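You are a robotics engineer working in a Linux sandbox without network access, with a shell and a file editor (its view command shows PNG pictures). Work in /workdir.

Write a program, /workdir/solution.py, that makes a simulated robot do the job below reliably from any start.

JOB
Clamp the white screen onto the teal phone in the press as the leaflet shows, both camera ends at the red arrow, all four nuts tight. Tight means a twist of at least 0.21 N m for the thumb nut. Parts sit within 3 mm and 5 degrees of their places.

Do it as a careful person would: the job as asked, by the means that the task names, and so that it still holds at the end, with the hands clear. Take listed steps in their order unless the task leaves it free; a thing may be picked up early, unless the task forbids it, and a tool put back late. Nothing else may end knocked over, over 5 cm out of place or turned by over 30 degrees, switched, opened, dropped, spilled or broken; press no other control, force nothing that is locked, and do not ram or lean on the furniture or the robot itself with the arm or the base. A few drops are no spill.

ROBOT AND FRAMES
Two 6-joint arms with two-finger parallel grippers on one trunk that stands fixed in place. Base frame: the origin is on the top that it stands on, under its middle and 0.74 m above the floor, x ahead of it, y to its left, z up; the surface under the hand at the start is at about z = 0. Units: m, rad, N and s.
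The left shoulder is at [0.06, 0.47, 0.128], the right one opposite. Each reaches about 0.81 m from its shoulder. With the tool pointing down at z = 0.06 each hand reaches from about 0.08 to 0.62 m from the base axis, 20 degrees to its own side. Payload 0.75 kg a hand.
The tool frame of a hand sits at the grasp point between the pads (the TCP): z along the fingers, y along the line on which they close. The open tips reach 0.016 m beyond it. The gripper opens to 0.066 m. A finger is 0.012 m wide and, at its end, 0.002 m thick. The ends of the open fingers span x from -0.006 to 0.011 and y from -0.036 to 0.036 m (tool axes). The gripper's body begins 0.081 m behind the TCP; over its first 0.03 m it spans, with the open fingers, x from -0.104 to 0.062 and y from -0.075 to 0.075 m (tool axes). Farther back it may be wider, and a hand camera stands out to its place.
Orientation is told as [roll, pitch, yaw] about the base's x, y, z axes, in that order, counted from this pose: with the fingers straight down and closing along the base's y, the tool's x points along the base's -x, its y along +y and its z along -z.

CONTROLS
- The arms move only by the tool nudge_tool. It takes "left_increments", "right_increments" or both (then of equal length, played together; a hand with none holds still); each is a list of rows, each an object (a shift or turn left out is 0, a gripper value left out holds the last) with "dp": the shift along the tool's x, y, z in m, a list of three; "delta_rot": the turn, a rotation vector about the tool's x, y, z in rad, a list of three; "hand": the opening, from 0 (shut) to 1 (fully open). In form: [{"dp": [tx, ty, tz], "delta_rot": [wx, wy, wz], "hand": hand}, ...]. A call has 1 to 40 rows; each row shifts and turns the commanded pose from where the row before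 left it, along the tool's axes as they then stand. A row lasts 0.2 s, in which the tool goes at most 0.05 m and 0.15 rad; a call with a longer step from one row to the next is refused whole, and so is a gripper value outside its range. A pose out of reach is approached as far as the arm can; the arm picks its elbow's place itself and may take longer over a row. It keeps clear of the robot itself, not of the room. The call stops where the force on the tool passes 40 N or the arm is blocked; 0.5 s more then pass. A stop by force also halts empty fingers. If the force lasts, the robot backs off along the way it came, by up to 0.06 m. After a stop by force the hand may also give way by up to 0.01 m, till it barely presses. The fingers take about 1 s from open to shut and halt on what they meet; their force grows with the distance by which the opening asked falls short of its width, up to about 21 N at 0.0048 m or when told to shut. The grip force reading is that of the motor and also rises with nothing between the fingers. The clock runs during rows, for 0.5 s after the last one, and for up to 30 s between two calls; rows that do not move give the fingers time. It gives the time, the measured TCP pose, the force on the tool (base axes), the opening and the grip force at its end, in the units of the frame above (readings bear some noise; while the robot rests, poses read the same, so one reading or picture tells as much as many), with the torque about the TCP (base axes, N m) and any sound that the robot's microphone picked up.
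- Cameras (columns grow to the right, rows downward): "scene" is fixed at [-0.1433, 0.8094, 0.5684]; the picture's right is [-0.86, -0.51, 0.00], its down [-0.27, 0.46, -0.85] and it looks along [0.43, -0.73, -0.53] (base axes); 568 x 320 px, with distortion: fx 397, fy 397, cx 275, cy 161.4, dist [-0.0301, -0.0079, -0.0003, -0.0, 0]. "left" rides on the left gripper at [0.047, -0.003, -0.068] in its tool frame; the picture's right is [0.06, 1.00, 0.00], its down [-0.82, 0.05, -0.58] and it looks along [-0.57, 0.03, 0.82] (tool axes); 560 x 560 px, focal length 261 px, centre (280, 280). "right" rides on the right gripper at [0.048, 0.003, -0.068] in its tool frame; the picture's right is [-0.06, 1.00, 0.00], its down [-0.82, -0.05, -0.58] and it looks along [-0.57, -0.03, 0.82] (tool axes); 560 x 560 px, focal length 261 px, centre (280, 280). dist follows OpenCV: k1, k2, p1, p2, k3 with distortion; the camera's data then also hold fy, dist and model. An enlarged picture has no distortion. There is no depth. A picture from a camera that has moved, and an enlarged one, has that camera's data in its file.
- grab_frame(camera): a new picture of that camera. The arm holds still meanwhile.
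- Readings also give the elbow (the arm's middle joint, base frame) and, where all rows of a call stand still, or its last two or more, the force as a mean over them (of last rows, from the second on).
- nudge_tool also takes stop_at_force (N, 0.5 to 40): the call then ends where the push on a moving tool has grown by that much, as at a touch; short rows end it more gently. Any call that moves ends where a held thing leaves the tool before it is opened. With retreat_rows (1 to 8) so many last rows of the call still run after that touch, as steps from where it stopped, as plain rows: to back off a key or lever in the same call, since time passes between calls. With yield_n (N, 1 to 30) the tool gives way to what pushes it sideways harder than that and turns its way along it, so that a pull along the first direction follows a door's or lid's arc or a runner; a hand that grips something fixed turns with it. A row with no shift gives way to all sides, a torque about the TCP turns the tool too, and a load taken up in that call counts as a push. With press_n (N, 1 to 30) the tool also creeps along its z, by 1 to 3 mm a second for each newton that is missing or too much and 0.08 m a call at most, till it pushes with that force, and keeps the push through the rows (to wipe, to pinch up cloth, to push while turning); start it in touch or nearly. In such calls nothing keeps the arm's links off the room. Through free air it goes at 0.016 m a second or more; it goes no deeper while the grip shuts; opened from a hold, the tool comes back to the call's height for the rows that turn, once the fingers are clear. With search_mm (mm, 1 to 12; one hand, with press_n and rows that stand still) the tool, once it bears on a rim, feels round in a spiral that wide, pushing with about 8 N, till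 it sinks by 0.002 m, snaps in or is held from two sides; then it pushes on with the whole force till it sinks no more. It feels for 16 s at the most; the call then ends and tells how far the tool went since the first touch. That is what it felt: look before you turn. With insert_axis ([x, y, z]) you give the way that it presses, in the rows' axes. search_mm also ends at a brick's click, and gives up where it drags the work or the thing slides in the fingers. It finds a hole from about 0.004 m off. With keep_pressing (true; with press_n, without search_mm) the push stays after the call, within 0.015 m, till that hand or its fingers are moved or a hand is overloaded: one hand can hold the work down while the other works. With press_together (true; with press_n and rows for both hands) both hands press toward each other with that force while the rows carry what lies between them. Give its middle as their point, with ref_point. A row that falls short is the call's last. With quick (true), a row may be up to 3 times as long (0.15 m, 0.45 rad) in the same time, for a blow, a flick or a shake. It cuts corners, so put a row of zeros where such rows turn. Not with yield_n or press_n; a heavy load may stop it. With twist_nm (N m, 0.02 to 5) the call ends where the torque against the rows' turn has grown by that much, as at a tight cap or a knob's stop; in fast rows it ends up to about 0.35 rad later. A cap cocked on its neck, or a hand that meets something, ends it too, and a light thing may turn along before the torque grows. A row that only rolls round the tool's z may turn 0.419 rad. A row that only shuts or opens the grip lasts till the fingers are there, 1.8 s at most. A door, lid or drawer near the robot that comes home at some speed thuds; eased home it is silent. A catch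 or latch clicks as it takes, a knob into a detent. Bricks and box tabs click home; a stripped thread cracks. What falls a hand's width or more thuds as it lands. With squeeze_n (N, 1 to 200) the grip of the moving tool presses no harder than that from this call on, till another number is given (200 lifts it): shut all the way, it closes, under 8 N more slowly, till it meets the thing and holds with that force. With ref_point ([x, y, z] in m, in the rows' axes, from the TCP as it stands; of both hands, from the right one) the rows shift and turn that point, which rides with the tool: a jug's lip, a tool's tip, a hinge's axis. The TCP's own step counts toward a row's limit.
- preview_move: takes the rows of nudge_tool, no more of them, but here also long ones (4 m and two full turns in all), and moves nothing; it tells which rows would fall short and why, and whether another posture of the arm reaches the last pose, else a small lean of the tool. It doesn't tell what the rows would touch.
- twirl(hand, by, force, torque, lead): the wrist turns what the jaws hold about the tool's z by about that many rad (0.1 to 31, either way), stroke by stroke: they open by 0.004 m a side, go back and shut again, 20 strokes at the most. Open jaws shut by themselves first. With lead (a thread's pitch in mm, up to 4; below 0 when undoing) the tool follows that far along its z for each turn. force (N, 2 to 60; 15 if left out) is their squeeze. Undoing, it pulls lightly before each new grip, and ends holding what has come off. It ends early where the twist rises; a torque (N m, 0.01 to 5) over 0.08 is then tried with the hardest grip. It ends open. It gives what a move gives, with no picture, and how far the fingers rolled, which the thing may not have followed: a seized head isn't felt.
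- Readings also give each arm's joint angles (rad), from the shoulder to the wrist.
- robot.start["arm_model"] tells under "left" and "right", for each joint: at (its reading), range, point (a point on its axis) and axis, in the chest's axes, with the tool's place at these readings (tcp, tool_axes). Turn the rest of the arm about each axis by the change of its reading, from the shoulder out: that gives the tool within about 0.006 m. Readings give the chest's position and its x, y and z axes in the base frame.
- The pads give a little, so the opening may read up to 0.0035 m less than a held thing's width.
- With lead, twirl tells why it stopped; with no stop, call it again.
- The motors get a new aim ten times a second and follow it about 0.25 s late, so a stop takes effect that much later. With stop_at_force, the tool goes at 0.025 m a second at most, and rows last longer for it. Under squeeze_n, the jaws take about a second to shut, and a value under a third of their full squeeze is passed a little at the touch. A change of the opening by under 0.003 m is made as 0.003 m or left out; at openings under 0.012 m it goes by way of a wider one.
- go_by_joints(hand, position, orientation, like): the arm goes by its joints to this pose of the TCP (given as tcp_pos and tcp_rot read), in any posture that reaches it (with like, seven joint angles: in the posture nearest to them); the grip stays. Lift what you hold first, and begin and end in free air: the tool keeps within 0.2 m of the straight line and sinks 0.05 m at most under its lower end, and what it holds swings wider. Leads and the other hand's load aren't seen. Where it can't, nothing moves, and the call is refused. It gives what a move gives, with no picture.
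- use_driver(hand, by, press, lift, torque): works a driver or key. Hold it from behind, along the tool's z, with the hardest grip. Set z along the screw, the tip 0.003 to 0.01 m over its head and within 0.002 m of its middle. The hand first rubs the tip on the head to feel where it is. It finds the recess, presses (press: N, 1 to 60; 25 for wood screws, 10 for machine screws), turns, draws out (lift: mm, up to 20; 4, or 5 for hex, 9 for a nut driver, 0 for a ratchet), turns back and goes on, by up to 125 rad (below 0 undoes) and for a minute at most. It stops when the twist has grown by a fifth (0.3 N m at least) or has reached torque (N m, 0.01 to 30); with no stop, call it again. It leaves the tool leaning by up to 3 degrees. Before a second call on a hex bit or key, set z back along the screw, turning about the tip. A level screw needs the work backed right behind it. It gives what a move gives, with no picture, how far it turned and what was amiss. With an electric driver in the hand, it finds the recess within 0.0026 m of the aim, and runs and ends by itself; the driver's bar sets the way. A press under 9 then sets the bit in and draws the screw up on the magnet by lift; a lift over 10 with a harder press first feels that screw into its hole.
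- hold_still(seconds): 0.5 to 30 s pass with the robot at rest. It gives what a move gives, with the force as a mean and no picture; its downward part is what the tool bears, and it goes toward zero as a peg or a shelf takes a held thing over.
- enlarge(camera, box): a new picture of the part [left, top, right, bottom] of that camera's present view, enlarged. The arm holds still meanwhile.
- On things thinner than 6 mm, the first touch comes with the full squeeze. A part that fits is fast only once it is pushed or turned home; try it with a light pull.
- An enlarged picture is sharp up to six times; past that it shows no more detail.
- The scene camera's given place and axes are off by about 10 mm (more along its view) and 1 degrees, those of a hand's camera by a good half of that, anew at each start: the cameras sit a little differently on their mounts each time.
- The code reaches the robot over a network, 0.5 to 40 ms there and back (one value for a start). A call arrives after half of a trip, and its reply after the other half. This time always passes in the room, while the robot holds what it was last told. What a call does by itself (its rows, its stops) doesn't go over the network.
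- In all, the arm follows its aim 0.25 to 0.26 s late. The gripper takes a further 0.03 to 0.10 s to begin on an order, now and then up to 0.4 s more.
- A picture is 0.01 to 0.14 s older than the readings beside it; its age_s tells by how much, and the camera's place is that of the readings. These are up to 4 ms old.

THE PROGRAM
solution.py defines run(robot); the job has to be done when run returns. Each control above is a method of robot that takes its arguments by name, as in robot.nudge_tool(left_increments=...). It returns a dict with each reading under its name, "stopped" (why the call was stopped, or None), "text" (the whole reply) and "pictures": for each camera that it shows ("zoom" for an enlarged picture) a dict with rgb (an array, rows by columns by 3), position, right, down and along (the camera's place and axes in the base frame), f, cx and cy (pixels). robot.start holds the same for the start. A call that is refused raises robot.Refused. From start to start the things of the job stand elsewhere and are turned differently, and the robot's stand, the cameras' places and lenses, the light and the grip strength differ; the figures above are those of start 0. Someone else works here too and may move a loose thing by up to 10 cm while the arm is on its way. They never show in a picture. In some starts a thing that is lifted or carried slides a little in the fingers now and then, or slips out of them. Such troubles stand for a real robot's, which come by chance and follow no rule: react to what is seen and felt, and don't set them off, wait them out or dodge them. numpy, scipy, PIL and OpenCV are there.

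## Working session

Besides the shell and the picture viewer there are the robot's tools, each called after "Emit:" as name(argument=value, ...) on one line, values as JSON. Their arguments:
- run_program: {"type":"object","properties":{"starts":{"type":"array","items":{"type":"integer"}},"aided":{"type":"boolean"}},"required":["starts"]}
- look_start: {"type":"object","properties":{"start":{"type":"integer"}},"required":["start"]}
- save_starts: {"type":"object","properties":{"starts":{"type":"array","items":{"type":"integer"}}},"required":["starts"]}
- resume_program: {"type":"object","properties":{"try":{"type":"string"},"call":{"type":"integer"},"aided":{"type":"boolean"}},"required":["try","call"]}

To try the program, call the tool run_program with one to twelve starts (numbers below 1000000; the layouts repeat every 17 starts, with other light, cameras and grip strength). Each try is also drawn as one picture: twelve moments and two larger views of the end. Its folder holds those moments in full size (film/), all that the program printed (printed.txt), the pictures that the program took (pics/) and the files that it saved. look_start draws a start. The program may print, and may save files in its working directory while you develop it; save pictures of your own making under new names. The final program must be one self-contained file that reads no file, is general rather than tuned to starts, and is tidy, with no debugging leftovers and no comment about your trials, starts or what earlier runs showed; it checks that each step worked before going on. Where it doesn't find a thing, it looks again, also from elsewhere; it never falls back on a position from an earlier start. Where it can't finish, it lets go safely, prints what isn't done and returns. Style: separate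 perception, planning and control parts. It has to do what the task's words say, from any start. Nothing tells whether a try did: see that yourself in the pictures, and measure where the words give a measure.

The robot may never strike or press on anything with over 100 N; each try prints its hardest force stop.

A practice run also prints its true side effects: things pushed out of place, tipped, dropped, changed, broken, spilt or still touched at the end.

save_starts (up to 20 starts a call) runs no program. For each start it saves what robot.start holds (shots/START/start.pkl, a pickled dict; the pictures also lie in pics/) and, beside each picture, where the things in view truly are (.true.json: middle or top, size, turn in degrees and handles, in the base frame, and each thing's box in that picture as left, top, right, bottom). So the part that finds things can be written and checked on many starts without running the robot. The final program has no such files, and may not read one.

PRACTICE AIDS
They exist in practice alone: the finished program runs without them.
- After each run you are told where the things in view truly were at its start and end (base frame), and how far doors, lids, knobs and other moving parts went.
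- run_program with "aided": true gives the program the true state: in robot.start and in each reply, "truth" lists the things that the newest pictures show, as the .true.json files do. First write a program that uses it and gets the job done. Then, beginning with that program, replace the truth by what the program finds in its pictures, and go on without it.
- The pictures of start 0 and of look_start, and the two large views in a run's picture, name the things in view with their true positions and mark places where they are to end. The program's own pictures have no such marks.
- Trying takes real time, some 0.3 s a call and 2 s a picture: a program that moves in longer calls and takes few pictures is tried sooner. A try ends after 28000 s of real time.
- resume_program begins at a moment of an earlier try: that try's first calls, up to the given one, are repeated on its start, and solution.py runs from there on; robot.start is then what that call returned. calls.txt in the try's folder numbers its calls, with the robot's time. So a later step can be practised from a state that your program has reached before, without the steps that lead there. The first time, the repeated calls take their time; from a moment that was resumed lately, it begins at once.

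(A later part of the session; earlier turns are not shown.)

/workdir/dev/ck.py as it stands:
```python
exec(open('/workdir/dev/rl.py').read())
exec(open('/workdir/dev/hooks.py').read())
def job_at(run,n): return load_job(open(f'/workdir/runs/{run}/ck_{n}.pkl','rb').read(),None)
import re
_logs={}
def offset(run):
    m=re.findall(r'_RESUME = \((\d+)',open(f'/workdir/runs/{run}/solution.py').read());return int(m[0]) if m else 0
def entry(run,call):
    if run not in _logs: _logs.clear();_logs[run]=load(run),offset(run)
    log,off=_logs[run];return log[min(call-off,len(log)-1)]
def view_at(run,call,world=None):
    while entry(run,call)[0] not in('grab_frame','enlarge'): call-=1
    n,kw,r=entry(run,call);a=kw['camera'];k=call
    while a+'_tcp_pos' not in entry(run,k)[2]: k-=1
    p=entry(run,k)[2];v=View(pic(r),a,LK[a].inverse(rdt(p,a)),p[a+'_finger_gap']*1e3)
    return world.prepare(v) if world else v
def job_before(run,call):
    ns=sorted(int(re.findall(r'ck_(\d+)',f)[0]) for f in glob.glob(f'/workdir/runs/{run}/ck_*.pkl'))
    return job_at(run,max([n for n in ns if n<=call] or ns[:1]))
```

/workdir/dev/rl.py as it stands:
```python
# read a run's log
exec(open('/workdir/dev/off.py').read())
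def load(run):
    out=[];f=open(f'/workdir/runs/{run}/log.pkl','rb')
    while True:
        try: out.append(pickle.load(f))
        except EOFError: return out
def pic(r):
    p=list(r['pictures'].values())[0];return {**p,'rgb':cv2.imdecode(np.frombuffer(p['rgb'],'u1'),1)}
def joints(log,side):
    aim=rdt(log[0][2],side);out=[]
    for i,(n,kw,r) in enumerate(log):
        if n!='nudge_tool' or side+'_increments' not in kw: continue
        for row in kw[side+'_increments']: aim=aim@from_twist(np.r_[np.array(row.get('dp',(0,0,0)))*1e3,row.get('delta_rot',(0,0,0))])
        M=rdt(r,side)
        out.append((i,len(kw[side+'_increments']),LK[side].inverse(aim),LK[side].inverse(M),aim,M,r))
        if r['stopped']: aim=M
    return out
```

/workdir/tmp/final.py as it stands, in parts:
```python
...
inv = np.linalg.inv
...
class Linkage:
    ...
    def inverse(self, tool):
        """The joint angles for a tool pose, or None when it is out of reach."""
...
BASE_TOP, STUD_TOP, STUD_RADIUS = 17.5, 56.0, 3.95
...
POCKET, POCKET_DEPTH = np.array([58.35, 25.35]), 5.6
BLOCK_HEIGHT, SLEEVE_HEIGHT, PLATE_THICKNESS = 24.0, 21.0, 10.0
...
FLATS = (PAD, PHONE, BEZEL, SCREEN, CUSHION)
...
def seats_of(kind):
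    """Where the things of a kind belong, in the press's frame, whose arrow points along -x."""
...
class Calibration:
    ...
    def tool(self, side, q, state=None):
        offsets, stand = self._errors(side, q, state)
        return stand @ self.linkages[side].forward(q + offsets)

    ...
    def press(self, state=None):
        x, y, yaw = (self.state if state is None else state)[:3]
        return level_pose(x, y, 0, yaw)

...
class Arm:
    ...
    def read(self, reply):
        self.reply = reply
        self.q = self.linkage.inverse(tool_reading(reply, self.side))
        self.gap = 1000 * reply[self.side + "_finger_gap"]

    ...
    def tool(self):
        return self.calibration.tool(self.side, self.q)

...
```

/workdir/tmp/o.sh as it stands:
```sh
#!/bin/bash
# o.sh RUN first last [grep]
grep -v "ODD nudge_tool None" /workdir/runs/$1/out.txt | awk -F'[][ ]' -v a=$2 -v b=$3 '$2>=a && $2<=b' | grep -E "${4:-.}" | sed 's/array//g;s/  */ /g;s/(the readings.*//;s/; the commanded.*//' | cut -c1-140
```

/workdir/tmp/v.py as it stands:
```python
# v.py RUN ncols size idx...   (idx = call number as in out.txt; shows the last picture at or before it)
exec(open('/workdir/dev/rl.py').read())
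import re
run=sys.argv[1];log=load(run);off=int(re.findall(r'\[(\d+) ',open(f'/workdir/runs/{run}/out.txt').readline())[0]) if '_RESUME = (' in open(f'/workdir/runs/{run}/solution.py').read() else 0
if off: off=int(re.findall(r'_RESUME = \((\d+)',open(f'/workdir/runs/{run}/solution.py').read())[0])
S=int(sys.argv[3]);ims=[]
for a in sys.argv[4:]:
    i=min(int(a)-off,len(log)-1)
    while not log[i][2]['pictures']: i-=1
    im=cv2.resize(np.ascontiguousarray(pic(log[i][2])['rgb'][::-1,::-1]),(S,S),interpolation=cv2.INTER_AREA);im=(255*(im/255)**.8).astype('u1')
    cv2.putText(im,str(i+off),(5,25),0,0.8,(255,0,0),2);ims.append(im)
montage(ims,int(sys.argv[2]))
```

```bash
cd /workdir && grep -E "INJECTED|DROPS" runs/049_start55/out.txt | cut -c1-150; bash tmp/o.sh 049_start55 385 492 | head -80; cat > tmp/g3.py <<'E'
exec(open('/workdir/dev/ck.py').read())
run='049_start55'
for c in (416,447,450,465,489,492,559,628,700,780,860):
    k=c
    while not entry(run,k)[2].get('truth'): k-=1
    print(c,k,[(t['name'][:12],t['centre'],t['yaw'],t['tilt']) for t in entry(run,k)[2]['truth'] if any(s in t['name'] for s in('base','screen','cushion','phone'))])
E
python tmp/g3.py; python tmp/v.py 049_start55 4 400 416 447 450 465 478 486 489 492
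```

```text
[0 0s] DROPS [('corner block', None), ('corner block', None), ('corner block', None), ('corner block', 0.7585947835700341), ('sleeve', 0.8278060688913
[199 299s] INJECTED corner block 0.76 [241.41 -38.77  72.73] in press frame [  -5.2  -142.02   72.73]
[314 526s] INJECTED phone 0.95 [381.53  -5.36  69.89] in press frame [-16.33   2.3   69.89]
[835 1187s] INJECTED sleeve 0.83 [ 363.35 -139.26   74.34] in press frame [113.54 -37.88  74.34]
[1041 1461s] INJECTED thumb nut 0.31 [ 324.52 -326.16   85.26] in press frame [ 291.65 -106.7    85.26]
[385 620s] checkpoint
[387 621s] RESULT bezel sup 0.96 col 1.00 seen 0.64 [ 0.12 -0.87 -0.79 -0.24 0.05 0.26]
[387 621s] checkpoint
[387 621s] PLAN screen left cost 1.31 tilt 18 seat [382.02 -21.41]
[390 626s] change [ 0.89 -0.13 0. ] [0. 0. 0.08]
[393 629s] change [ 0.99 -0.46 -0.07] [-0. 0. 0.17]
[395 632s] take screen at [277.61 360.39 10.93] err [-0.58 -0.39 0.1 -0.15 -0.1 -0.01]
[399 636s] hold [-0.45 -0.01 -0.4 -0.19 -0.39 0.01] gap 57.5 
[400 641s] arrived [ 0.3 0.76 -12.45 1.76 0.59 0.07] bend 0.81
[402 642s] hold [ 0.02 -0.01 0.04 0.02 -0.04 -0.02] gap 57.5 
[404 643s] press [ 0.14 -0.16 -0.14 0.02 -0.04 0.01]
[407 645s] press [ 0.06 -0.03 0.06 -0.04 0.02 0.03]
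[409 646s] hold [-0. 0.01 0.02 -0.01 -0.01 0.01] gap 57.5 
[409 646s] ready [ 0.13 1.07 11.21 0.44 0.05 -0.09] [ 2.2 -0.01 12.1 ]
[410 647s] above [ 0.13 -0.64 10.27 -0.23 -0.13 -0.25]
[411 648s] down [ 0.41 -0.31 4.9 -0.1 0.12 0.01]
[414 652s] checkpoint
[416 653s] RESULT screen sup 1.00 col 0.86 seen 0.83 [-0.31 -0.12 -0.62 -0.08 -0.02 -0.12]
[416 653s] checkpoint
[416 653s] PLAN cushion left cost 1.29 tilt 18 seat [382.09 -21.5 ]
[419 657s] change [ 1.46 -0.57 0. ] [0. 0. 0.]
[422 660s] change [ 1.12 -0.57 0.28] [ 0. -0. -0.05]
[424 663s] take cushion at [409.58 247.97 11.28] err [-0.35 -0.65 -1.06 -0.13 0.18 -0.12]
[428 668s] hold [-3.91 0.06 0.55 0.07 -0.21 -0.5 ] gap 56.3 SLID
[429 671s] arrived [ 1.19 1.56 -8.45 1.02 -0. 0.07] bend 0.86
[431 672s] hold [-0.48 0.02 0.24 -0.2 -0.01 0.05] gap 56.3 
[433 672s] press [-0.13 0.05 -0.06 -0.04 0.01 -0.05]
[436 674s] press [ 0.08 -0.02 0.01 -0.02 -0.04 0.02]
[438 676s] hold [ 0.16 0.07 -0.12 0.28 -0.03 -0.09] gap 56.3 
[438 676s] ready [ 0.99 1.06 11.84 0.51 0.15 0.1 ] [-1.23 0.15 11.77]
[441 679s] above [-0.33 0.27 7.32 -0.02 0.17 -0.06]
[442 680s] down [-0.13 0.58 6.14 0.21 0.2 0.11]
[445 684s] checkpoint
[447 685s] RESULT cushion sup 1.00 col 1.00 seen 0.73 [-0.95 3.87 1.11 1.81 0.23 0.1 ]
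[450 688s] RESULT cushion sup 0.94 col 1.00 seen 0.99 [-1.42 4.29 1.59 1.71 -1.2 -0.08]
[450 688s] TROUBLE the cushion is not in its seat
[453 691s] PLAN cushion right cost 1.13 tilt 12 seat [382.19 -21.49]
[459 703s] change [-0.01 -0.73 -0.35] [0. 0. 0.13]
[462 705s] change [ 0.67 -0.33 -0.33] [0. 0. 0.2]
[466 710s] take cushion at [380.93 -16.58 34.26] err [-0.08 0.83 -1.35 -0.06 0.25 0.11]
[470 714s] hold [-0.24 0. 0.8 -0.08 -1.59 -0.07] gap 57.6 
[471 715s] arrived [ 0.27 0.52 -2.98 -0.08 0.07 -0.09] bend 0.86
[473 716s] hold [ 0.09 0.01 -0.01 0.07 -0.02 -0.02] gap 57.6 
[475 717s] press [-0.08 0.49 -0.08 0.02 -0.01 -0.02]
[478 719s] press [-0.05 0.16 0.22 -0. -0.01 -0.02]
[480 720s] hold [ 0.56 -0.01 -0.14 -0.04 -0. 0.04] gap 57.6 
[480 720s] ready [-1.49 0.2 13.1 -0.01 0.2 0.37] [ 3.53 0. 11.14]
[483 724s] above [-0.77 0.29 9.06 -0.09 0.02 0.09]
[484 725s] down [ 0.3 -0.29 6.07 0.02 0.04 0.06]
[487 729s] checkpoint
[489 729s] RESULT cushion sup 1.00 col 1.00 seen 0.75 [ 0.42 -0.66 3.03 -3.39 -0.64 0.07]
[492 733s] RESULT cushion sup 0.93 col 1.00 seen 0.99 [-0.56 -0.9 4.38 -3.54 -3.92 -0.19]
[492 733s] PUSH [405.69 -60.11 47.4 ] 8.4
416 416 [('press base', [0.382, -0.026, 0.028], -81.0, 0), ('teal phone b', [0.382, -0.026, 0.025], -81.0, 0), ('screen bezel', [0.382, -0.027, 0.029], -81.0, 0), ('white touch ', [0.382, -0.026, 0.031], -81.0, 0), ('yellow cushi', [0.413, 0.242, 0.014], -72.0, 0)]
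447 447 [('press base', [0.382, -0.026, 0.028], -81.0, 0), ('teal phone b', [0.382, -0.026, 0.025], -81.0, 0), ('screen bezel', [0.382, -0.027, 0.029], -81.0, 0), ('white touch ', [0.382, -0.026, 0.031], -81.0, 0), ('yellow cushi', [0.381, -0.022, 0.037], -81.0, 2)]
450 450 [('press base', [0.382, -0.026, 0.028], -81.0, 0), ('teal phone b', [0.382, -0.026, 0.025], -81.0, 0), ('screen bezel', [0.382, -0.027, 0.029], -81.0, 0), ('white touch ', [0.382, -0.026, 0.031], -81.0, 0), ('yellow cushi', [0.381, -0.022, 0.037], -81.0, 2)]
465 465 [('press base', [0.382, -0.026, 0.028], -81.0, 0), ('teal phone b', [0.382, -0.026, 0.025], -81.0, 0), ('screen bezel', [0.382, -0.027, 0.029], -81.0, 0), ('white touch ', [0.382, -0.026, 0.031], -81.0, 0), ('yellow cushi', [0.381, -0.022, 0.037], -81.0, 2)]
489 489 [('press base', [0.382, -0.026, 0.028], -81.0, 0), ('teal phone b', [0.382, -0.026, 0.025], -81.0, 0), ('screen bezel', [0.383, -0.031, 0.033], -82.0, 4), ('white touch ', [0.383, -0.03, 0.035], -81.0, 4), ('yellow cushi', [0.383, -0.026, 0.039], -81.0, 4)]
492 492 [('press base', [0.382, -0.026, 0.028], -81.0, 0), ('teal phone b', [0.382, -0.026, 0.025], -81.0, 0), ('screen bezel', [0.383, -0.031, 0.033], -82.0, 4), ('white touch ', [0.383, -0.03, 0.035], -81.0, 4), ('yellow cushi', [0.383, -0.026, 0.039], -81.0, 4)]
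559 559 [('press base', [0.382, -0.026, 0.028], -81.0, 0), ('teal phone b', [0.383, -0.026, 0.025], -81.0, 0), ('screen bezel', [0.383, -0.032, 0.033], -81.0, 4), ('white touch ', [0.383, -0.03, 0.035], -81.0, 4), ('yellow cushi', [0.383, -0.026, 0.039], -81.0, 4)]
628 628 [('press base', [0.382, -0.026, 0.028], -81.0, 0), ('teal phone b', [0.382, -0.026, 0.025], -81.0, 0), ('screen bezel', [0.383, -0.032, 0.033], -82.0, 4), ('white touch ', [0.382, -0.029, 0.035], -81.0, 4), ('yellow cushi', [0.382, -0.026, 0.039], -81.0, 4)]
700 700 [('press base', [0.382, -0.026, 0.028], -81.0, 0), ('teal phone b', [0.382, -0.026, 0.025], -81.0, 0), ('screen bezel', [0.383, -0.034, 0.033], -82.0, 4), ('white touch ', [0.387, -0.029, 0.035], -78.0, 4), ('yellow cushi', [0.386, -0.026, 0.039], -78.0, 4)]
780 780 [('press base', [0.382, -0.026, 0.028], -81.0, 0), ('teal phone b', [0.382, -0.026, 0.025], -81.0, 0), ('screen bezel', [0.385, -0.029, 0.034], -80.0, 4), ('white touch ', [0.386, -0.026, 0.072], -77.0, 5), ('yellow cushi', [0.385, -0.025, 0.076], -77.0, 5)]
860 860 [('press base', [0.382, -0.026, 0.028], -81.0, 0), ('teal phone b', [0.382, -0.026, 0.025], -81.0, 0), ('screen bezel', [0.383, -0.026, 0.029], -81.0, 0), ('white touch ', [0.383, -0.026, 0.031], -81.0, 0), ('yellow cushi', [0.382, -0.026, 0.036], -81.0, 0)]
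```

View /workdir/tmp/a.png

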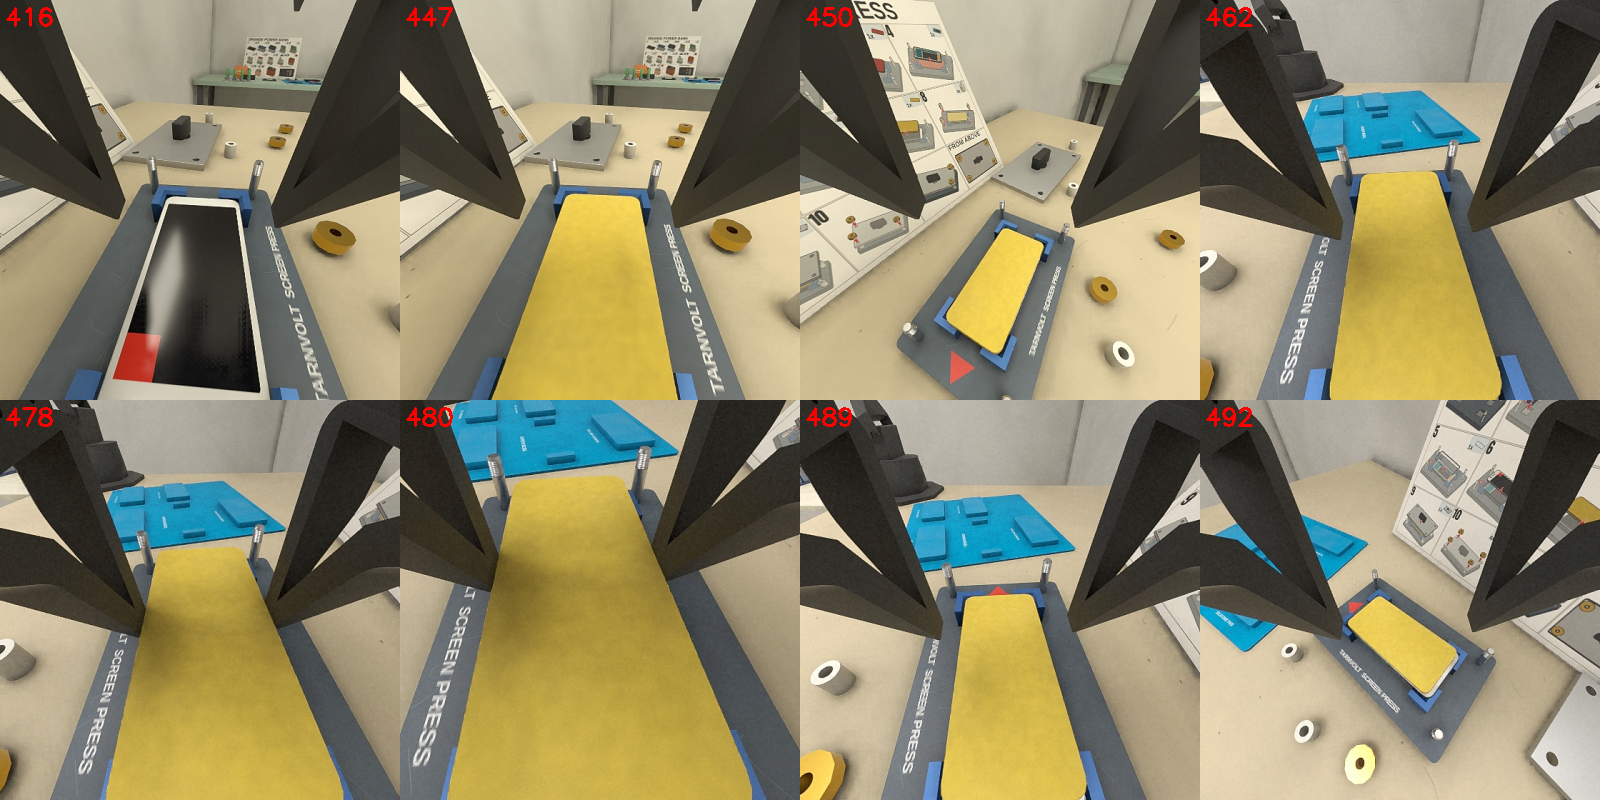

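```bash
cd /workdir && cat > tmp/g3.py <<'E'
exec(open('/workdir/dev/ck.py').read())
run='049_start55'
job=job_before(run,445);press=job.calibration.press()
for c in range(436,448):
    n,kw,r=entry(run,c)
    if n=='nudge_tool':
        side=[k for k in kw if k.endswith('increments')][0].split('_')[0]
        q=LK[side].inverse(rdt(r,side));T=inv(press)@job.calibration.tool(side,q)
        print(c,n,side,len(kw[side+'_increments']),'tool in press',T[:3,3],'gap %.1f'%(r[side+'_finger_gap']*1e3),'F',r[side+'_wrist_force'],[ (np.round(np.array(x.get('dp',(0,0,0)))*1e3,1),x.get('hand')) for x in kw[side+'_increments']][:3])
    else: print(c,n)
    print('      ',[(t['name'][:12],t['centre'],t['yaw'],t['tilt']) for t in r.get('truth') or [] if any(s in t['name'] for s in('cushion',))])
print(BASE_TOP,POCKET_DEPTH,BLOCK_HEIGHT,[seats_of(k)[0][2,3] for k in FLATS])
E
python tmp/g3.py; grep -h "RESULT \(cushion\|screen\|bezel\|phone\|silicone\)" runs/0{35,36,37,38,39,40,42,49}_*/out.txt | sed 's/[][]/ /g' | awk '{n=NF; y=$(n-4); x=$(n-5); if (y*y+x*x>4) print}' | cut -c1-120 | head -50; grep -c "not in its seat" runs/0{29,30,31,32,33,34,35,36,37,38,39,40,42,49}_*/out.txt | grep -v ":0"
```

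```text
436 grab_frame
       [('yellow cushi', [0.383, -0.022, 0.05], -81.0, 1)]
437 nudge_tool left 1 tool in press [-5.65  1.07 55.68] gap 56.3 F [-0.9, -1.5, 3.9] [(array([0., 0., 0.]), None)]
       [('yellow cushi', [0.383, -0.022, 0.049], -81.0, 1)]
438 grab_frame
       [('yellow cushi', [0.383, -0.022, 0.049], -81.0, 1)]
439 nudge_tool left 3 tool in press [-4.33 -1.38 51.26] gap 56.3 F [13.9, -16.6, -1.4] [(array([-10.5,  -2.3, -19.7]), None), (array([ 0.1, -1.1,  3. ]), None), (array([0., 0., 0.]), None)]
       [('yellow cushi', [0.381, -0.024, 0.045], -82.0, 0)]
440 nudge_tool left 3 tool in press [-4.25  0.15 60.04] gap 56.3 F [4.4, -4.9, -5.7] [(array([-2.1,  4. , -3.3]), None), (array([-2.7,  1.3, -9.2]), None), (array([0., 0., 0.]), None)]
       [('yellow cushi', [0.382, -0.024, 0.054], -81.0, 0)]
441 nudge_tool left 4 tool in press [-5.08 -0.36 51.17] gap 56.3 F [3.0, -4.5, 4.7] [(array([14.3, -3.4, 27.4]), None), (array([ 1.4, -0.1,  3.3]), None), (array([ 1.4, -0.1,  3.3]), None)]
       [('yellow cushi', [0.382, -0.023, 0.045], -81.0, 0)]
442 nudge_tool left 2 tool in press [-5.35 -0.11 49.98] gap 56.3 F [-2.2, 3.6, 2.2] [(array([-0.2,  1. ,  0.2]), None), (array([0., 0., 0.]), None)]
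       [('yellow cushi', [0.382, -0.022, 0.043], -81.0, 0)]
443 nudge_tool left 2 tool in press [-5.91 -0.43 50.19] gap 56.3 F [3.4, -4.1, 0.1] [(array([ -6.1,  -0.9, -11.4]), None), (array([0., 0., 0.]), None)]
       [('yellow cushi', [0.381, -0.022, 0.044], -81.0, 0)]
444 nudge_tool left 2 tool in press [-5.7  -0.36 50.29] gap 65.3 F [3.7, -4.8, 0.5] [(array([0., 0., 0.]), 0.9848484848484849), (array([0., 0., 0.]), None)]
       [('yellow cushi', [0.381, -0.022, 0.037], -81.0, 2)]
445 nudge_tool left 6 tool in press [-5.9   0.4  88.43] gap 65.3 F [-1.2, 1.3, -7.9] [(array([ -6.8,   1.1, -13.9]), None), (array([-3. , -0.1, -9.3]), None), (array([-3. , -0.1, -9.3]), None)]
       [('yellow cushi', [0.381, -0.022, 0.037], -81.0, 2)]
446 nudge_tool left 1 tool in press [-5.81  0.29 88.92] gap 65.3 F [-0.8, 0.9, -6.8] [(array([0., 0., 0.]), None)]
       [('yellow cushi', [0.381, -0.022, 0.037], -81.0, 2)]
447 grab_frame
       [('yellow cushi', [0.381, -0.022, 0.037], -81.0, 2)]
17.5 5.6 24.0 [np.float64(17.5), np.float64(21.5), np.float64(28.0), np.float64(30.0), np.float64(33.0)]
 625 1184s  RESULT cushion sup 1.00 col 1.00 seen 0.75   0.53  2.34  0.75  0.82 -0.02 -0.04 
 234 353s  RESULT silicone pad sup 0.99 col 1.00 seen 0.98   0.   -2.1   9.   -7.88 -0.08 -0.08 
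 346 451s  RESULT cushion sup 1.00 col 1.00 seen 1.00   0.31  2.13  0.84  1.18 -0.57 -0.33 
 219 316s  RESULT silicone pad sup 1.00 col 1.00 seen 0.97  -0.15 -2.09  9.76 -8.02 -2.33 -0.05 
 348 469s  RESULT cushion sup 1.00 col 1.00 seen 0.75  -0.78  2.09  0.72  0.09 -0.    0.16 
 221 348s  RESULT silicone pad sup 0.99 col 1.00 seen 0.98   1.37 -1.78  9.65 -7.08 -3.28 -0.15 
 357 522s  RESULT cushion sup 1.00 col 1.00 seen 0.78  -1.78  2.67  1.3   0.58  0.54 -0.04 
 360 526s  RESULT cushion sup 0.95 col 1.00 seen 1.00  -1.63  2.71  2.36  0.26  1.19  0.07 
 250 362s  RESULT silicone pad sup 1.00 col 1.00 seen 0.75   0.91 -3.68  9.57 -9.03 -1.14  0.32 
 253 366s  RESULT silicone pad sup 1.00 col 1.00 seen 0.97   0.85 -4.23  9.98 -8.18 -1.63  0.44 
 474 664s  RESULT cushion sup 1.00 col 1.00 seen 0.75  -0.35  2.38  0.8   0.97  0.23  0.15 
 371 545s  RESULT cushion sup 1.00 col 1.00 seen 0.73  -0.31  2.95  1.13  1.71  0.14 -0.18 
 374 548s  RESULT cushion sup 0.85 col 1.00 seen 0.99  -0.65  3.33  1.57  1.71 -1.12  0.05 
 227 320s  RESULT silicone pad sup 0.98 col 1.00 seen 0.94   0.23 -2.83 10.45 -8.32 -2.53  0.12 
 408 618s  RESULT bezel None None
 411 622s  RESULT bezel None None
 414 627s  RESULT bezel None None
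 417 632s  RESULT bezel None None
 463 676s  RESULT bezel sup 0.94 col 0.69 seen 0.74  -3.37 -2.89  0.53  0.59 -0.84 -0.16 
 466 680s  RESULT bezel None None
 469 685s  RESULT bezel None None
 472 690s  RESULT bezel None None
 539 867s  RESULT cushion sup 1.00 col 1.00 seen 0.73  -0.05  2.23  0.49  1.14  0.15  0.28 
 328 561s  RESULT silicone pad sup 1.00 col 1.00 seen 0.95   0.88 -2.12  9.62 -6.51 -1.76 -0.06 
 554 879s  RESULT cushion sup 1.00 col 1.00 seen 0.71   0.15  2.08  0.37  0.24  0.14 -0.29 
 447 685s  RESULT cushion sup 1.00 col 1.00 seen 0.73  -0.95  3.87  1.11  1.81  0.23  0.1  
 450 688s  RESULT cushion sup 0.94 col 1.00 seen 0.99  -1.42  4.29  1.59  1.71 -1.2  -0.08 
 519 772s  RESULT cushion sup 0.92 col 1.00 seen 0.87   2.33 -0.42  3.13 -2.95 -1.26  2.16 
 589 863s  RESULT cushion sup 0.91 col 1.00 seen 0.85   2.59 -0.63  2.88 -2.85 -1.11  2.39 
 592 865s  RESULT cushion sup 0.84 col 1.00 seen 0.99   2.28 -0.46  2.63 -2.35 -2.61  2.5  
 651 946s  RESULT cushion sup 0.82 col 1.00 seen 1.00   0.52 -2.01  4.3  -1.   -1.88  1.52 
 684 987s  RESULT cushion sup 0.91 col 1.00 seen 0.85   2.96 -0.46  2.83 -2.79 -1.04  2.95 
 687 989s  RESULT cushion sup 0.90 col 1.00 seen 0.95   2.49 -0.21  2.29 -1.57 -6.69  3.41 
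 694 1000s  RESULT cushion sup 0.98 col 1.00 seen 0.87   4.   -2.64  3.8  -1.87 -0.21  3.77 
 697 1003s  RESULT cushion sup 0.90 col 1.00 seen 0.94   3.17 -0.3   2.01 -1.76 -6.89  4.06 
 749 1087s  RESULT cushion sup 0.93 col 1.00 seen 0.85   2.69 -0.42  2.87 -2.32 -2.09  3.18 
 752 1089s  RESULT cushion sup 0.88 col 1.00 seen 0.95   2.42 -0.14  2.28 -1.54 -7.33  3.39 
 759 1100s  RESULT cushion sup 0.99 col 1.00 seen 0.87   4.39 -2.02  3.55 -1.81 -1.29  4.85 
 762 1104s  RESULT cushion sup 0.91 col 1.00 seen 1.00   3.58 -2.07  5.65 -3.58  0.81  4.51 
runs/029_start1/out.txt:1
runs/039_start20/out.txt:1
runs/039_start21/out.txt:1
runs/039_start30/out.txt:1
runs/040_start23/out.txt:1
runs/042_start37/out.txt:2
runs/049_start55/out.txt:6
```

```bash
cd /workdir && sed -n 1,140p src/b_things.py
```

```text
# ======================================================================================
# The things of the job: what they look like and where they belong
# ======================================================================================

OTHER, TABLE, LIGHT, SLATE, BLACK, BLUE, CYAN, TEAL, RED, YELLOW, HIDDEN = range(11)

BASE_TOP, STUD_TOP, STUD_RADIUS = 17.5, 56.0, 3.95
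STUD = np.array([86.1, 46.05])
POCKET, POCKET_DEPTH = np.array([58.35, 25.35]), 5.6
BLOCK_HEIGHT, SLEEVE_HEIGHT, PLATE_THICKNESS = 24.0, 21.0, 10.0
NUT_HEIGHT, HUB_HEIGHT = 15.0, 4.93
HEAD_MIDDLE = (0, 0, (NUT_HEIGHT + HUB_HEIGHT) / 2)
PLATE_SEAT, NUT_SEAT, PITCH, REST_HEIGHT = 39.0, 49.0, 1.25, 11.0
ARROW = np.array([(-83, -6), (-83, -2), (-83, 2), (-83, 6), (-87, -3.5), (-87, 0), (-87, 3.5),
                  (-91, 0)])
SHOULDERS = {"left": (60, 470, 128), "right": (60, -470, 128)}


class Shape:
    """A rigid thing as edges, patches of colour and convex solids, in its own frame.

    `faint` edges show only where they lie on the thing's silhouette.
    """

    def __init__(self):
        self.edges, self.faint = np.zeros((0, 6)), np.zeros((0, 6))
        self.patches = np.zeros((0, 3))
        self.colours = np.zeros(0, int)
        self.rods = []
        self.solids = []
        self.corners = np.zeros((0, 3))

    def line(self, start, end, count, margin=0.1):
        start, way = np.array(start, float), np.subtract(end, start)
        points = start + np.outer(np.linspace(margin, 1 - margin, count), way)
        self.edges = np.r_[self.edges, np.c_[points, np.tile(unit(way), (count, 1))]]

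    def loop(self, outline, z, count, margin=0.15):
        for start, end in zip(outline, np.roll(outline, 1, 0)):
            self.line((*start, z), (*end, z), count, margin)

    def border(self, x0, x1, y0, y1, z, radius, counts):
        """The straight stretches of a rectangle with rounded corners."""
        for y in (y0, y1):
            self.line((x0 + radius, y, z), (x1 - radius, y, z), counts[0], 0.02)
        for x in (x0, x1):
            self.line((x, y0 + radius, z), (x, y1 - radius, z), counts[1], 0.02)

    def ring(self, radius, z, count, centre=(0, 0)):
        out = circle(1, count)
        self.edges = np.r_[self.edges, np.c_[out * radius + centre, np.full(count, z),
                                             -out[:, 1], out[:, 0], np.zeros(count)]]

    def fade_edges(self):
        """Makes faint all the edges that were given so far."""
        self.faint, self.edges = self.edges, self.edges[:0]

    def rod(self, radius, start, end, count):
        """A cylinder, whose two outlines depend on where it is seen from."""
        self.rods.append((radius, np.linspace(start, end, count), unit(np.subtract(end, start))))

    def paint(self, colour, places, z):
        places = np.reshape(places, (-1, 2))
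        self.patches = np.r_[self.patches, at_height(places, z)]
        self.colours = np.r_[self.colours, np.full(len(places), colour)]

    def solid(self, corners):
        planes = ConvexHull(corners).equations
        self.solids.append(planes[np.unique(planes.round(5), axis=0, return_index=True)[1]])
        self.corners = np.r_[self.corners, corners]

    def prism(self, outline, z0, z1):
        self.solid([(*point, z) for point in outline for z in (z0, z1)])

    def edges_from(self, eye):
        rows = [self.edges]
        if len(self.faint):
            rays = self.faint[:, :3] - eye
            aside = np.cross(rays, self.faint[:, 3:])
            aside *= 0.05 / norm(aside, axis=1, keepdims=True)
            one, other = (self.hides(eye, eye + 2 * (rays + way), 0) for way in (aside, -aside))
            rows.append(self.faint[one != other])
        for radius, axis, along in self.rods:
            aside = np.cross(along, eye - axis[0])
            half = np.arccos(radius / max(norm(aside), radius))
            for way in (1, -1):
                out = np.cos(half) * np.cross(unit(aside), along) + way * np.sin(half) * unit(aside)
                rows.append(np.c_[axis + radius * out, np.tile(along, (len(axis), 1))])
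        return np.vstack(rows)

    def hides(self, eye, points, margin):
        """Which points the solids, grown by `margin`, hide from the eye."""
        hidden = np.zeros(len(points), bool)
        for planes in self.solids:
            near = planes[:, :3] @ eye + planes[:, 3] - margin
            far = points @ planes[:, :3].T + planes[:, 3] - margin
            cut = near / np.where(abs(near - far) < 1e-9, 1e-9, near - far)
            enter = np.where((near > 0) & (far <= 0), cut, 0).max(1)
            leave = np.where((near <= 0) & (far > 0), cut, 1).min(1)
            hidden |= (enter < leave) & ~((near > 0) & (far > 0)).any(1)
        return hidden

    def distance(self, points):
        """A lower bound on each point's distance from the solids, negative inside."""
        return np.min([(points @ planes[:, :3].T + planes[:, 3]).max(1)
                       for planes in self.solids], axis=0)


def grid(xs, ys):
    return np.array(list(itertools.product(xs, ys)), float)


def stud_shape():
    shape = Shape()
    shape.ring(3.0, STUD_TOP, 20)
    shape.rod(STUD_RADIUS, (0, 0, STUD_TOP - 8), (0, 0, STUD_TOP - 1.5), 8)
    shape.prism(circle(STUD_RADIUS, 12), BASE_TOP, STUD_TOP - 1)
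    return shape


def base_shape():
    shape = Shape()
    shape.border(-102, 102, -64, 64, BASE_TOP, 7, (36, 22))
    half = 12.35
    inner, outer = POCKET - half, POCKET + half
    for corner in CORNERS:
        pocket = rectangle(-half, half, -half, half) + POCKET * corner
        shape.loop(pocket, BASE_TOP, 6)
        shape.loop(pocket, BASE_TOP - POCKET_DEPTH, 4, 0.2)
        shape.rod(STUD_RADIUS, (*STUD * corner, BASE_TOP + 5), (*STUD * corner, STUD_TOP - 4), 6)
        shape.ring(3.0, STUD_TOP, 8, STUD * corner)
        shape.prism(circle(STUD_RADIUS, 8, STUD * corner), BASE_TOP, STUD_TOP - 1)
    shape.loop([(-98.7, 0), (-79.85, 13.65), (-79.85, -13.65)], BASE_TOP, 7)
    shape.prism(rounded_rectangle(102, 64, 7), 0, BASE_TOP - POCKET_DEPTH)
    for strip in ((-102, 102, outer[1], 64), (-102, 102, -64, -outer[1]),
                  (-102, 102, -inner[1], inner[1]), (-102, -outer[0], -64, 64),
                  (outer[0], 102, -64, 64), (-inner[0], inner[0], -64, 64)):
        shape.prism(rectangle(*strip), 0, BASE_TOP)
```

```bash
cd /workdir && sed -n 140,260p src/b_things.py; grep -n "class Matcher" -A175 src/c_perception.py
```

```text
        shape.prism(rectangle(*strip), 0, BASE_TOP)
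    shape.paint(SLATE, grid(np.linspace(-68, 68, 7), (-59, -43, 0, 43, 59)), BASE_TOP)
    shape.paint(SLATE, grid((-96, -78, 78, 96), (-28, 28)), BASE_TOP)
    shape.paint(SLATE, grid((80, 88, 96), (-6, 6)), BASE_TOP)
    shape.paint(RED, ARROW, BASE_TOP)
    return shape


def block_shape():
    shape = Shape()
    half, wall, lip, foot = 12.0, 3.95, 6.35, 0.7
    top, floor, bevel = BLOCK_HEIGHT, 5.55, BLOCK_HEIGHT - 2.4
    shape.loop([(half, half), (-half, half), (-half, lip), (lip, lip), (lip, -half),
                (half, -half)], top, 6)
    for z in (bevel, floor):
        shape.line((-half, wall, z), (wall, wall, z), 6)
        shape.line((wall, -half, z), (wall, wall, z), 6)
    shape.line((-half, -half, floor), (wall, -half, floor), 6)
    shape.line((-half, -half, floor), (-half, wall, floor), 6)
    for x, y, z0, z1 in ((half, half, foot, top), (-half, half, foot, top),
                         (half, -half, foot, top), (-half, wall, floor, bevel),
                         (wall, -half, floor, bevel)):
        shape.line((x, y, z0), (x, y, z1), 6, 0.15)
    shape.line((-half, -half, foot), (-half, -half, floor), 2, 0.3)
    shape.loop(rectangle(-half, half, -half, half), foot, 7)
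    shape.loop((half - foot) * rectangle(-1, 1, -1, 1), 0, 7)
    shape.prism(rectangle(-half, half, -half, half), 0, floor)
    profile = ((half, 0), (half, top), (lip, top), (wall, bevel), (wall, 0))
    shape.solid([(u, side, z) for u, z in profile for side in (-half, half)])
    shape.solid([(side, u, z) for u, z in profile for side in (-half, half)])
    shape.paint(BLUE, [(9, t) for t in (-9, -3, 3, 9)] + [(t, 9) for t in (-9, -3, 3)], top)
    shape.paint(BLUE, grid((-9, -4, 1), (-9, -4, 1)), floor)
    shape.paint(BLUE, grid((-8, 0, 8), (-8, 0, 8)), 0)
    for z in (4, 12, 20):
        shape.paint(BLUE, [(half, -8), (half, 8), (-8, half), (8, half), (-half, 8),
                           (8, -half)], z)
    return shape


def sleeve_shape():
    shape = Shape()
    for z in (0, SLEEVE_HEIGHT):
        shape.ring(8.95, z, 30)
        shape.ring(4.5, z, 18)
        shape.paint(LIGHT, circle(6.7, 10), z)
        shape.paint(BLACK, circle(0.8, 3), z)
    shape.rod(8.95, (0, 0, 2), (0, 0, SLEEVE_HEIGHT - 2), 9)
    shape.prism(circle(8.95, 30), 0, SLEEVE_HEIGHT)
    return shape


def nut_shape():
    shape = Shape()
    for corner in circle(14, 12):
        shape.line((*corner, HUB_HEIGHT), (*corner, NUT_HEIGHT), 5, 0.15)
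    for corner in circle(8, 24):
        shape.line((*corner, 0), (*corner, HUB_HEIGHT), 3, 0.25)
    shape.loop(circle(8, 24), 0, 1, 0.5)
    shape.fade_edges()
    for z in (HUB_HEIGHT, NUT_HEIGHT):
        shape.loop(circle(14, 12), z, 4, 0.2)
    for z in (0, NUT_HEIGHT):
        shape.ring(4.29, z, 18)
    shape.prism(circle(14, 12), HUB_HEIGHT, NUT_HEIGHT)
    shape.prism(circle(8, 24), 0, HUB_HEIGHT)
    shape.paint(YELLOW, np.r_[circle(11.5, 12), circle(7, 6)], NUT_HEIGHT)
    shape.paint(YELLOW, circle(11.5, 12), HUB_HEIGHT)
    shape.paint(YELLOW, circle(14, 12), 10)
    return shape


def plate_shape():
    shape = Shape()
    top = PLATE_THICKNESS
    shape.border(-100, 100, -60, 60, top - 0.7, 3, (36, 22))
    for corner in CORNERS:
        shape.ring(4.9, top, 12, STUD * corner)
    shape.prism(rectangle(-100, 100, -60, 60), 0, top - 0.7)
    shape.solid([(*point, z) for z, inset in ((top, 1), (13, 0), (36.6, 0), (39, 1), (40, 3.3))
                 for point in rounded_rectangle(28 - inset, 10 - inset, 6 - inset)])
    for (sx, sy), z in zip(CORNERS, (13.2, 13.2, 36.6, 36.6)):
        shape.rod(6, (22 * sx, 4 * sy, 16), (22 * sx, 4 * sy, 34), 4)
        shape.rod(3.3, (24.7 * sx, -4, z), (24.7 * sx, 4, z), 8)
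        shape.rod(3.3, (-21, 6.7 * sx, z), (21, 6.7 * sx, z), 6)
    shape.prism(circle(14, 8), top, top + 4)
    shape.paint(LIGHT, grid(np.linspace(-70, 70, 6), (-54, -34, 34, 54)), top)
    shape.paint(LIGHT, grid((-94, -74, -54, 54, 74, 94), (-22, 0, 22)), top)
    shape.paint(BLACK, grid(np.linspace(-18, 18, 6), (-2, 2)), 40)
    return shape


def closed_press_shape():
    """What is to be seen of the press once its plate is on."""
    shape = Shape()
    top = PLATE_SEAT + PLATE_THICKNESS
    shape.border(-100, 100, -60, 60, top - 0.7, 3, (30, 18))
    shape.border(-102, 102, -64, 64, BASE_TOP, 7, (30, 18))
    shape.prism(rectangle(-100, 100, -60, 60), PLATE_SEAT, top - 0.7)
    shape.prism(rounded_rectangle(102, 64, 7), 0, BASE_TOP)
    for corner in CORNERS:
        shape.ring(3.0, STUD_TOP, 10, STUD * corner)
        shape.rod(STUD_RADIUS, (*STUD * corner, top + 1), (*STUD * corner, STUD_TOP - 2), 4)
    shape.paint(LIGHT, grid(np.linspace(-60, 60, 6), (-54, -34, 34, 54)), top)
    return shape


def flat_shape(thickness, colour=None):
    shape = Shape()
    shape.border(-62, 62, -29, 29, thickness, 7.3, (24, 14))
    shape.border(-62, 62, -29, 29, 0, 7.3, (12, 7))
    shape.prism(rounded_rectangle(62, 29, 7.3), 0, thickness)
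    if colour is not None:
        shape.paint(colour, grid(np.linspace(-57, 57, 9), (-25, -9, 9, 25)), thickness)
    return shape


def phone_shape():
    top = 6.5
    shape = flat_shape(top)
    shape.border(-23.5, 44.7, -22.6, 11.5, top, 3, (14, 8))
    shape.line((-52.3, -20, top), (-52.3, 20, top), 8)
139:class Matcher:
140-    """Finds a shape in a view near an expected pose: first by sampling, then by its edges.
141-
142-    `screens` lists the shapes that may hide it, each with its pose in the camera's frame.
143-    """
144-
145-    def __init__(self, view, shape, screens=()):
146-        self.view, self.shape = view, shape
147-        self.screens = [(screen, inv(place)) for screen, place in screens]
148-        self.random = np.random.default_rng(0)
149-
150-    def visible(self, place):
151-        """The edge points and patches in sight, and their share of those facing the camera."""
152-        eye = inv(place)[:3, 3]
153-        edges = self.shape.edges_from(eye)
154-        patches = self.shape.patches
155-        clear_of_face = patches + 2 * (eye - patches) / norm(eye - patches, axis=1, keepdims=True)
156-        facing = ~np.r_[self.shape.hides(eye, edges[:, :3], -0.1),
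157-                        self.shape.hides(eye, clear_of_face, 0.5)]
158-        points = transform(place, np.r_[edges[:, :3], patches])
159-        shown = facing & self.view.shows(points)
160-        nearer = points * (1 - 2.5 / norm(points, axis=1, keepdims=True))
161-        for screen, into in self.screens:
162-            shown[shown] = ~screen.hides(into[:3, 3], transform(into, nearer[shown]), 1.0)
163-        count = len(edges)
164-        return edges[shown[:count]], shown[count:], shown[:count].sum() / facing[:count].sum()
165-
166-    def jacobian(self, place, points, normals):
167-        """How far points move along the normals, in pixels, with a twist of the shape."""
168-        seen = transform(place, points)
169-        slope = np.c_[normals, -(normals * seen[:, :2]).sum(1) / seen[:, 2]]
170-        slope = slope * self.view.focal / seen[:, 2:] @ place[:3, :3]
171-        return np.c_[slope, np.cross(points, slope)]
172-
173-    def sample(self, place, root, edges, patches):
174-        """Anneals a crowd of poses over ever sharper maps; returns a few distinct leaders."""
175-        view = self.view
176-        edges = edges[::1 + len(edges) // 130]
177-        pixels, normals = view.normals(place, edges)
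178-        motion = self.jacobian(place, edges[:, :3], normals) @ root
179-        _, strength, axes = np.linalg.svd(motion / np.sqrt(len(edges)), full_matrices=False)
180-        strength = np.maximum(strength, 1e-6)
181-        root = root @ axes.T
182-        double = np.c_[normals[:, 0] ** 2 - normals[:, 1] ** 2, 2 * normals.prod(1)]
183-        coarsest = np.log2(max(1.0, min(strength[0] / 2, norm(np.ptp(pixels, axis=0)) / 24)))
184-        first = min(int(round(coarsest)), len(view.levels) - 1)
185-        crowd = np.r_[np.zeros((1, 6)), 1.2 * self.random.standard_normal((2500, 6))]
186-        for level in (first, *range(first, -1, -1)):
187-            twists = crowd @ root.T
188-            poses = np.tile(np.eye(4), (len(crowd), 1, 1))
189-            poses[:, :3, :3] = Rotation.from_rotvec(twists[:, 3:]).as_matrix()
190-            poses[:, :3, 3] = twists[:, :3]
191-            poses = place @ poses
192-            cosine, sine = view.look_up(level, poses, edges[:, :3], (0, 1))
193-            score = (cosine * double[:, 0] + sine * double[:, 1]).mean(1)
194-            if patches.any():
195-                score += 0.5 * view.look_up(level, poses, self.shape.patches[patches],
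196-                                            [2 + self.shape.colours[patches]])[0].mean(1)
197-            order = np.argsort(0.004 * (crowd ** 2).sum(1) - score)
198-            leaders = []
199-            while len(order) and len(leaders) < 30:
200-                leaders.append(order[0])
201-                apart = norm((crowd[order] - crowd[order[0]]) * strength, axis=1)
202-                order = order[apart > 0.8 * 2 ** level]
203-            spread = np.minimum(0.6 * 2 ** level / strength, 0.6)
204-            best = poses[leaders]
205-            crowd = np.repeat(crowd[leaders], 40, axis=0)
206-            jitter = spread * self.random.standard_normal(crowd.shape)
207-            jitter[::40] = 0
208-            crowd += jitter
209-        return best[[k for k in (0, 1, 4, 12) if k < len(best)]]
210-
211-    def refine(self, place, expected, prior):
212-        """Pulls the shape's edges onto the picture's, with `prior` holding it to `expected`."""
213-        view = self.view
214-        for reach in (4, 3, 2, 2):
215-            if reach != 3:
216-                edges, patches, seen = self.visible(place)
217-            if len(edges) < 12:
218-                return None
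219-            points = edges[:, :3]
220-            pixels, normals = view.normals(place, edges)
221-            offsets, found = view.nearest_edges(pixels, normals, reach)
222-            targets = pixels + offsets[:, None] * normals
223-            for _ in range(3):
224-                misses = ((targets - view.project(transform(place, points))) * normals).sum(1)
225-                weights = found / (1 + (misses / (0.4 + 0.15 * reach)) ** 2) ** 2
226-                weights *= 16 * min(1.0, 30 / len(edges))
227-                jacobian = self.jacobian(place, points, normals)
228-                information = jacobian.T @ (jacobian * weights[:, None])
229-                strayed = to_twist(inv(expected) @ place)
230-                place = place @ from_twist(np.linalg.solve(
231-                    information + prior, jacobian.T @ (weights * misses) - prior @ strayed))
232-        support = np.mean(found & (abs(misses) < 0.7 + view.focal / 2500))
233-        colour = 1.0
234-        if patches.sum() > 3:
235-            x, y = view.project(transform(place, self.shape.patches[patches])).round().T
236-            shown = view.labels[y.clip(0, view.size[1] - 1).astype(int),
237-                                x.clip(0, view.size[0] - 1).astype(int)]
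238-            wanted = self.shape.colours[patches]
239-            in_shade = ((wanted == BLUE) & np.isin(shown, (SLATE, BLACK))
240-                        | (wanted == LIGHT) & (shown == TABLE))
241-            colour = np.mean((shown == wanted) + 0.5 * in_shade)
242-        merit = (support + 0.5 * colour) * seen ** 0.15 - 0.004 * strayed @ prior @ strayed
243-        return Sighting(place, information, support, colour, seen, merit)
244-
245-    def locate(self, expected, covariance):
246-        """The best sighting, given the covariance of the twist from the expected pose."""
247-        edges, patches, _ = self.visible(expected)
248-        if len(edges) < 12:
249-            return None
250-        covariance = covariance + 1e-9 * np.eye(6)
251-        starts = self.sample(expected, np.linalg.cholesky(covariance), edges, patches)
252-        return best_of(self.refine(start, expected, inv(covariance)) for start in starts)
253-
254-
255-def best_of(sightings):
256-    return max((s for s in sightings if s is not None), key=lambda s: s.merit, default=None)
257-
258-
259-def spread(shift, lift, tilt, yaw):
260-    """The covariance of a twist with these standard deviations."""
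261-    return np.diag(np.square([shift, shift, lift, tilt, tilt, yaw]))
262-
263-
264-def adjoint(matrix):
265-    """Carries twists from the frame that `matrix` places into the frame it is placed in."""
266-    rotation = matrix[:3, :3]
267-    return np.block([[rotation, np.cross(matrix[:3, 3], rotation.T).T],
268-                     [np.zeros((3, 3)), rotation]])
269-
270-
271-def on_plane(camera, rays, height):
272-    """Where a camera's rays meet a level plane; those that miss it land far away."""
273-    ways = rays @ camera[:3, :3].T
274-    return camera[:3, 3] + ways * (height - camera[2, 3]) / np.minimum(ways[:, 2:], -1e-3)
275-
276-
277-def in_workspace(points):
278-    return (abs(points[..., 0] - 300) < 420) & (abs(points[..., 1]) < 660)
279-
280-
281-def overlooks(camera, points, reach):
282-    """Which points lie near enough to a camera, and steeply enough under it, to be judged."""
283-    ways = camera[:3, 3] - points
284-    return norm(ways, axis=-1) < np.minimum(reach, ways[..., 2] / 0.42)
285-
286-
287-def table_colour_of(views, cameras):
288-    """The table's colour as one camera renders it."""
289-    samples = []
290-    for view, camera in zip(views, cameras):
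291-        pixels = grid(range(4, view.size[0], 8), range(4, view.size[1], 8))
292-        ground = on_plane(camera, view.rays(pixels), 0)
293-        x, y = pixels[(abs(ground[:, 0] - 250) < 230) & (abs(ground[:, 1]) < 500)].astype(int).T
294-        colours = log_colours(view.rgb)[y, x]
295-        samples.append(colours[(colours[:, 2] > np.log(80)) & (abs(colours[:, 0] - 0.05) < 0.2)
296-                               & (abs(colours[:, 1] + 0.2) < 0.22)])
297-    return np.median(np.vstack(samples), axis=0)
298-
299-
300-def guesses(view, camera, kind, height, allowed, grounds):
301-    """Level poses at which a view's colours suggest a thing of this kind, with their scores.
302-
303-    `allowed` tells for an array of points whether the thing's anchor may be there, and `grounds`
304-    are the colours that it may lie on.
305-    """
306-    (anchor, colour), shape = kind.anchor, kind.shape
307-    step, reach = np.clip(kind.radius / 18, 2.0, 8), 480 if kind in SMALL else 620
308-    spots = on_plane(camera, view.rays(np.argwhere(view.labels == colour)[:, ::-1]),
309-                     height + anchor[2])
310-    spots = spots[in_workspace(spots) & overlooks(camera, spots, reach)]
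311-    spots = np.unique((spots / step).round(), axis=0) * step
312-    spots = spots[allowed(spots), :2]
313-    if not len(spots):
314-        return []
```

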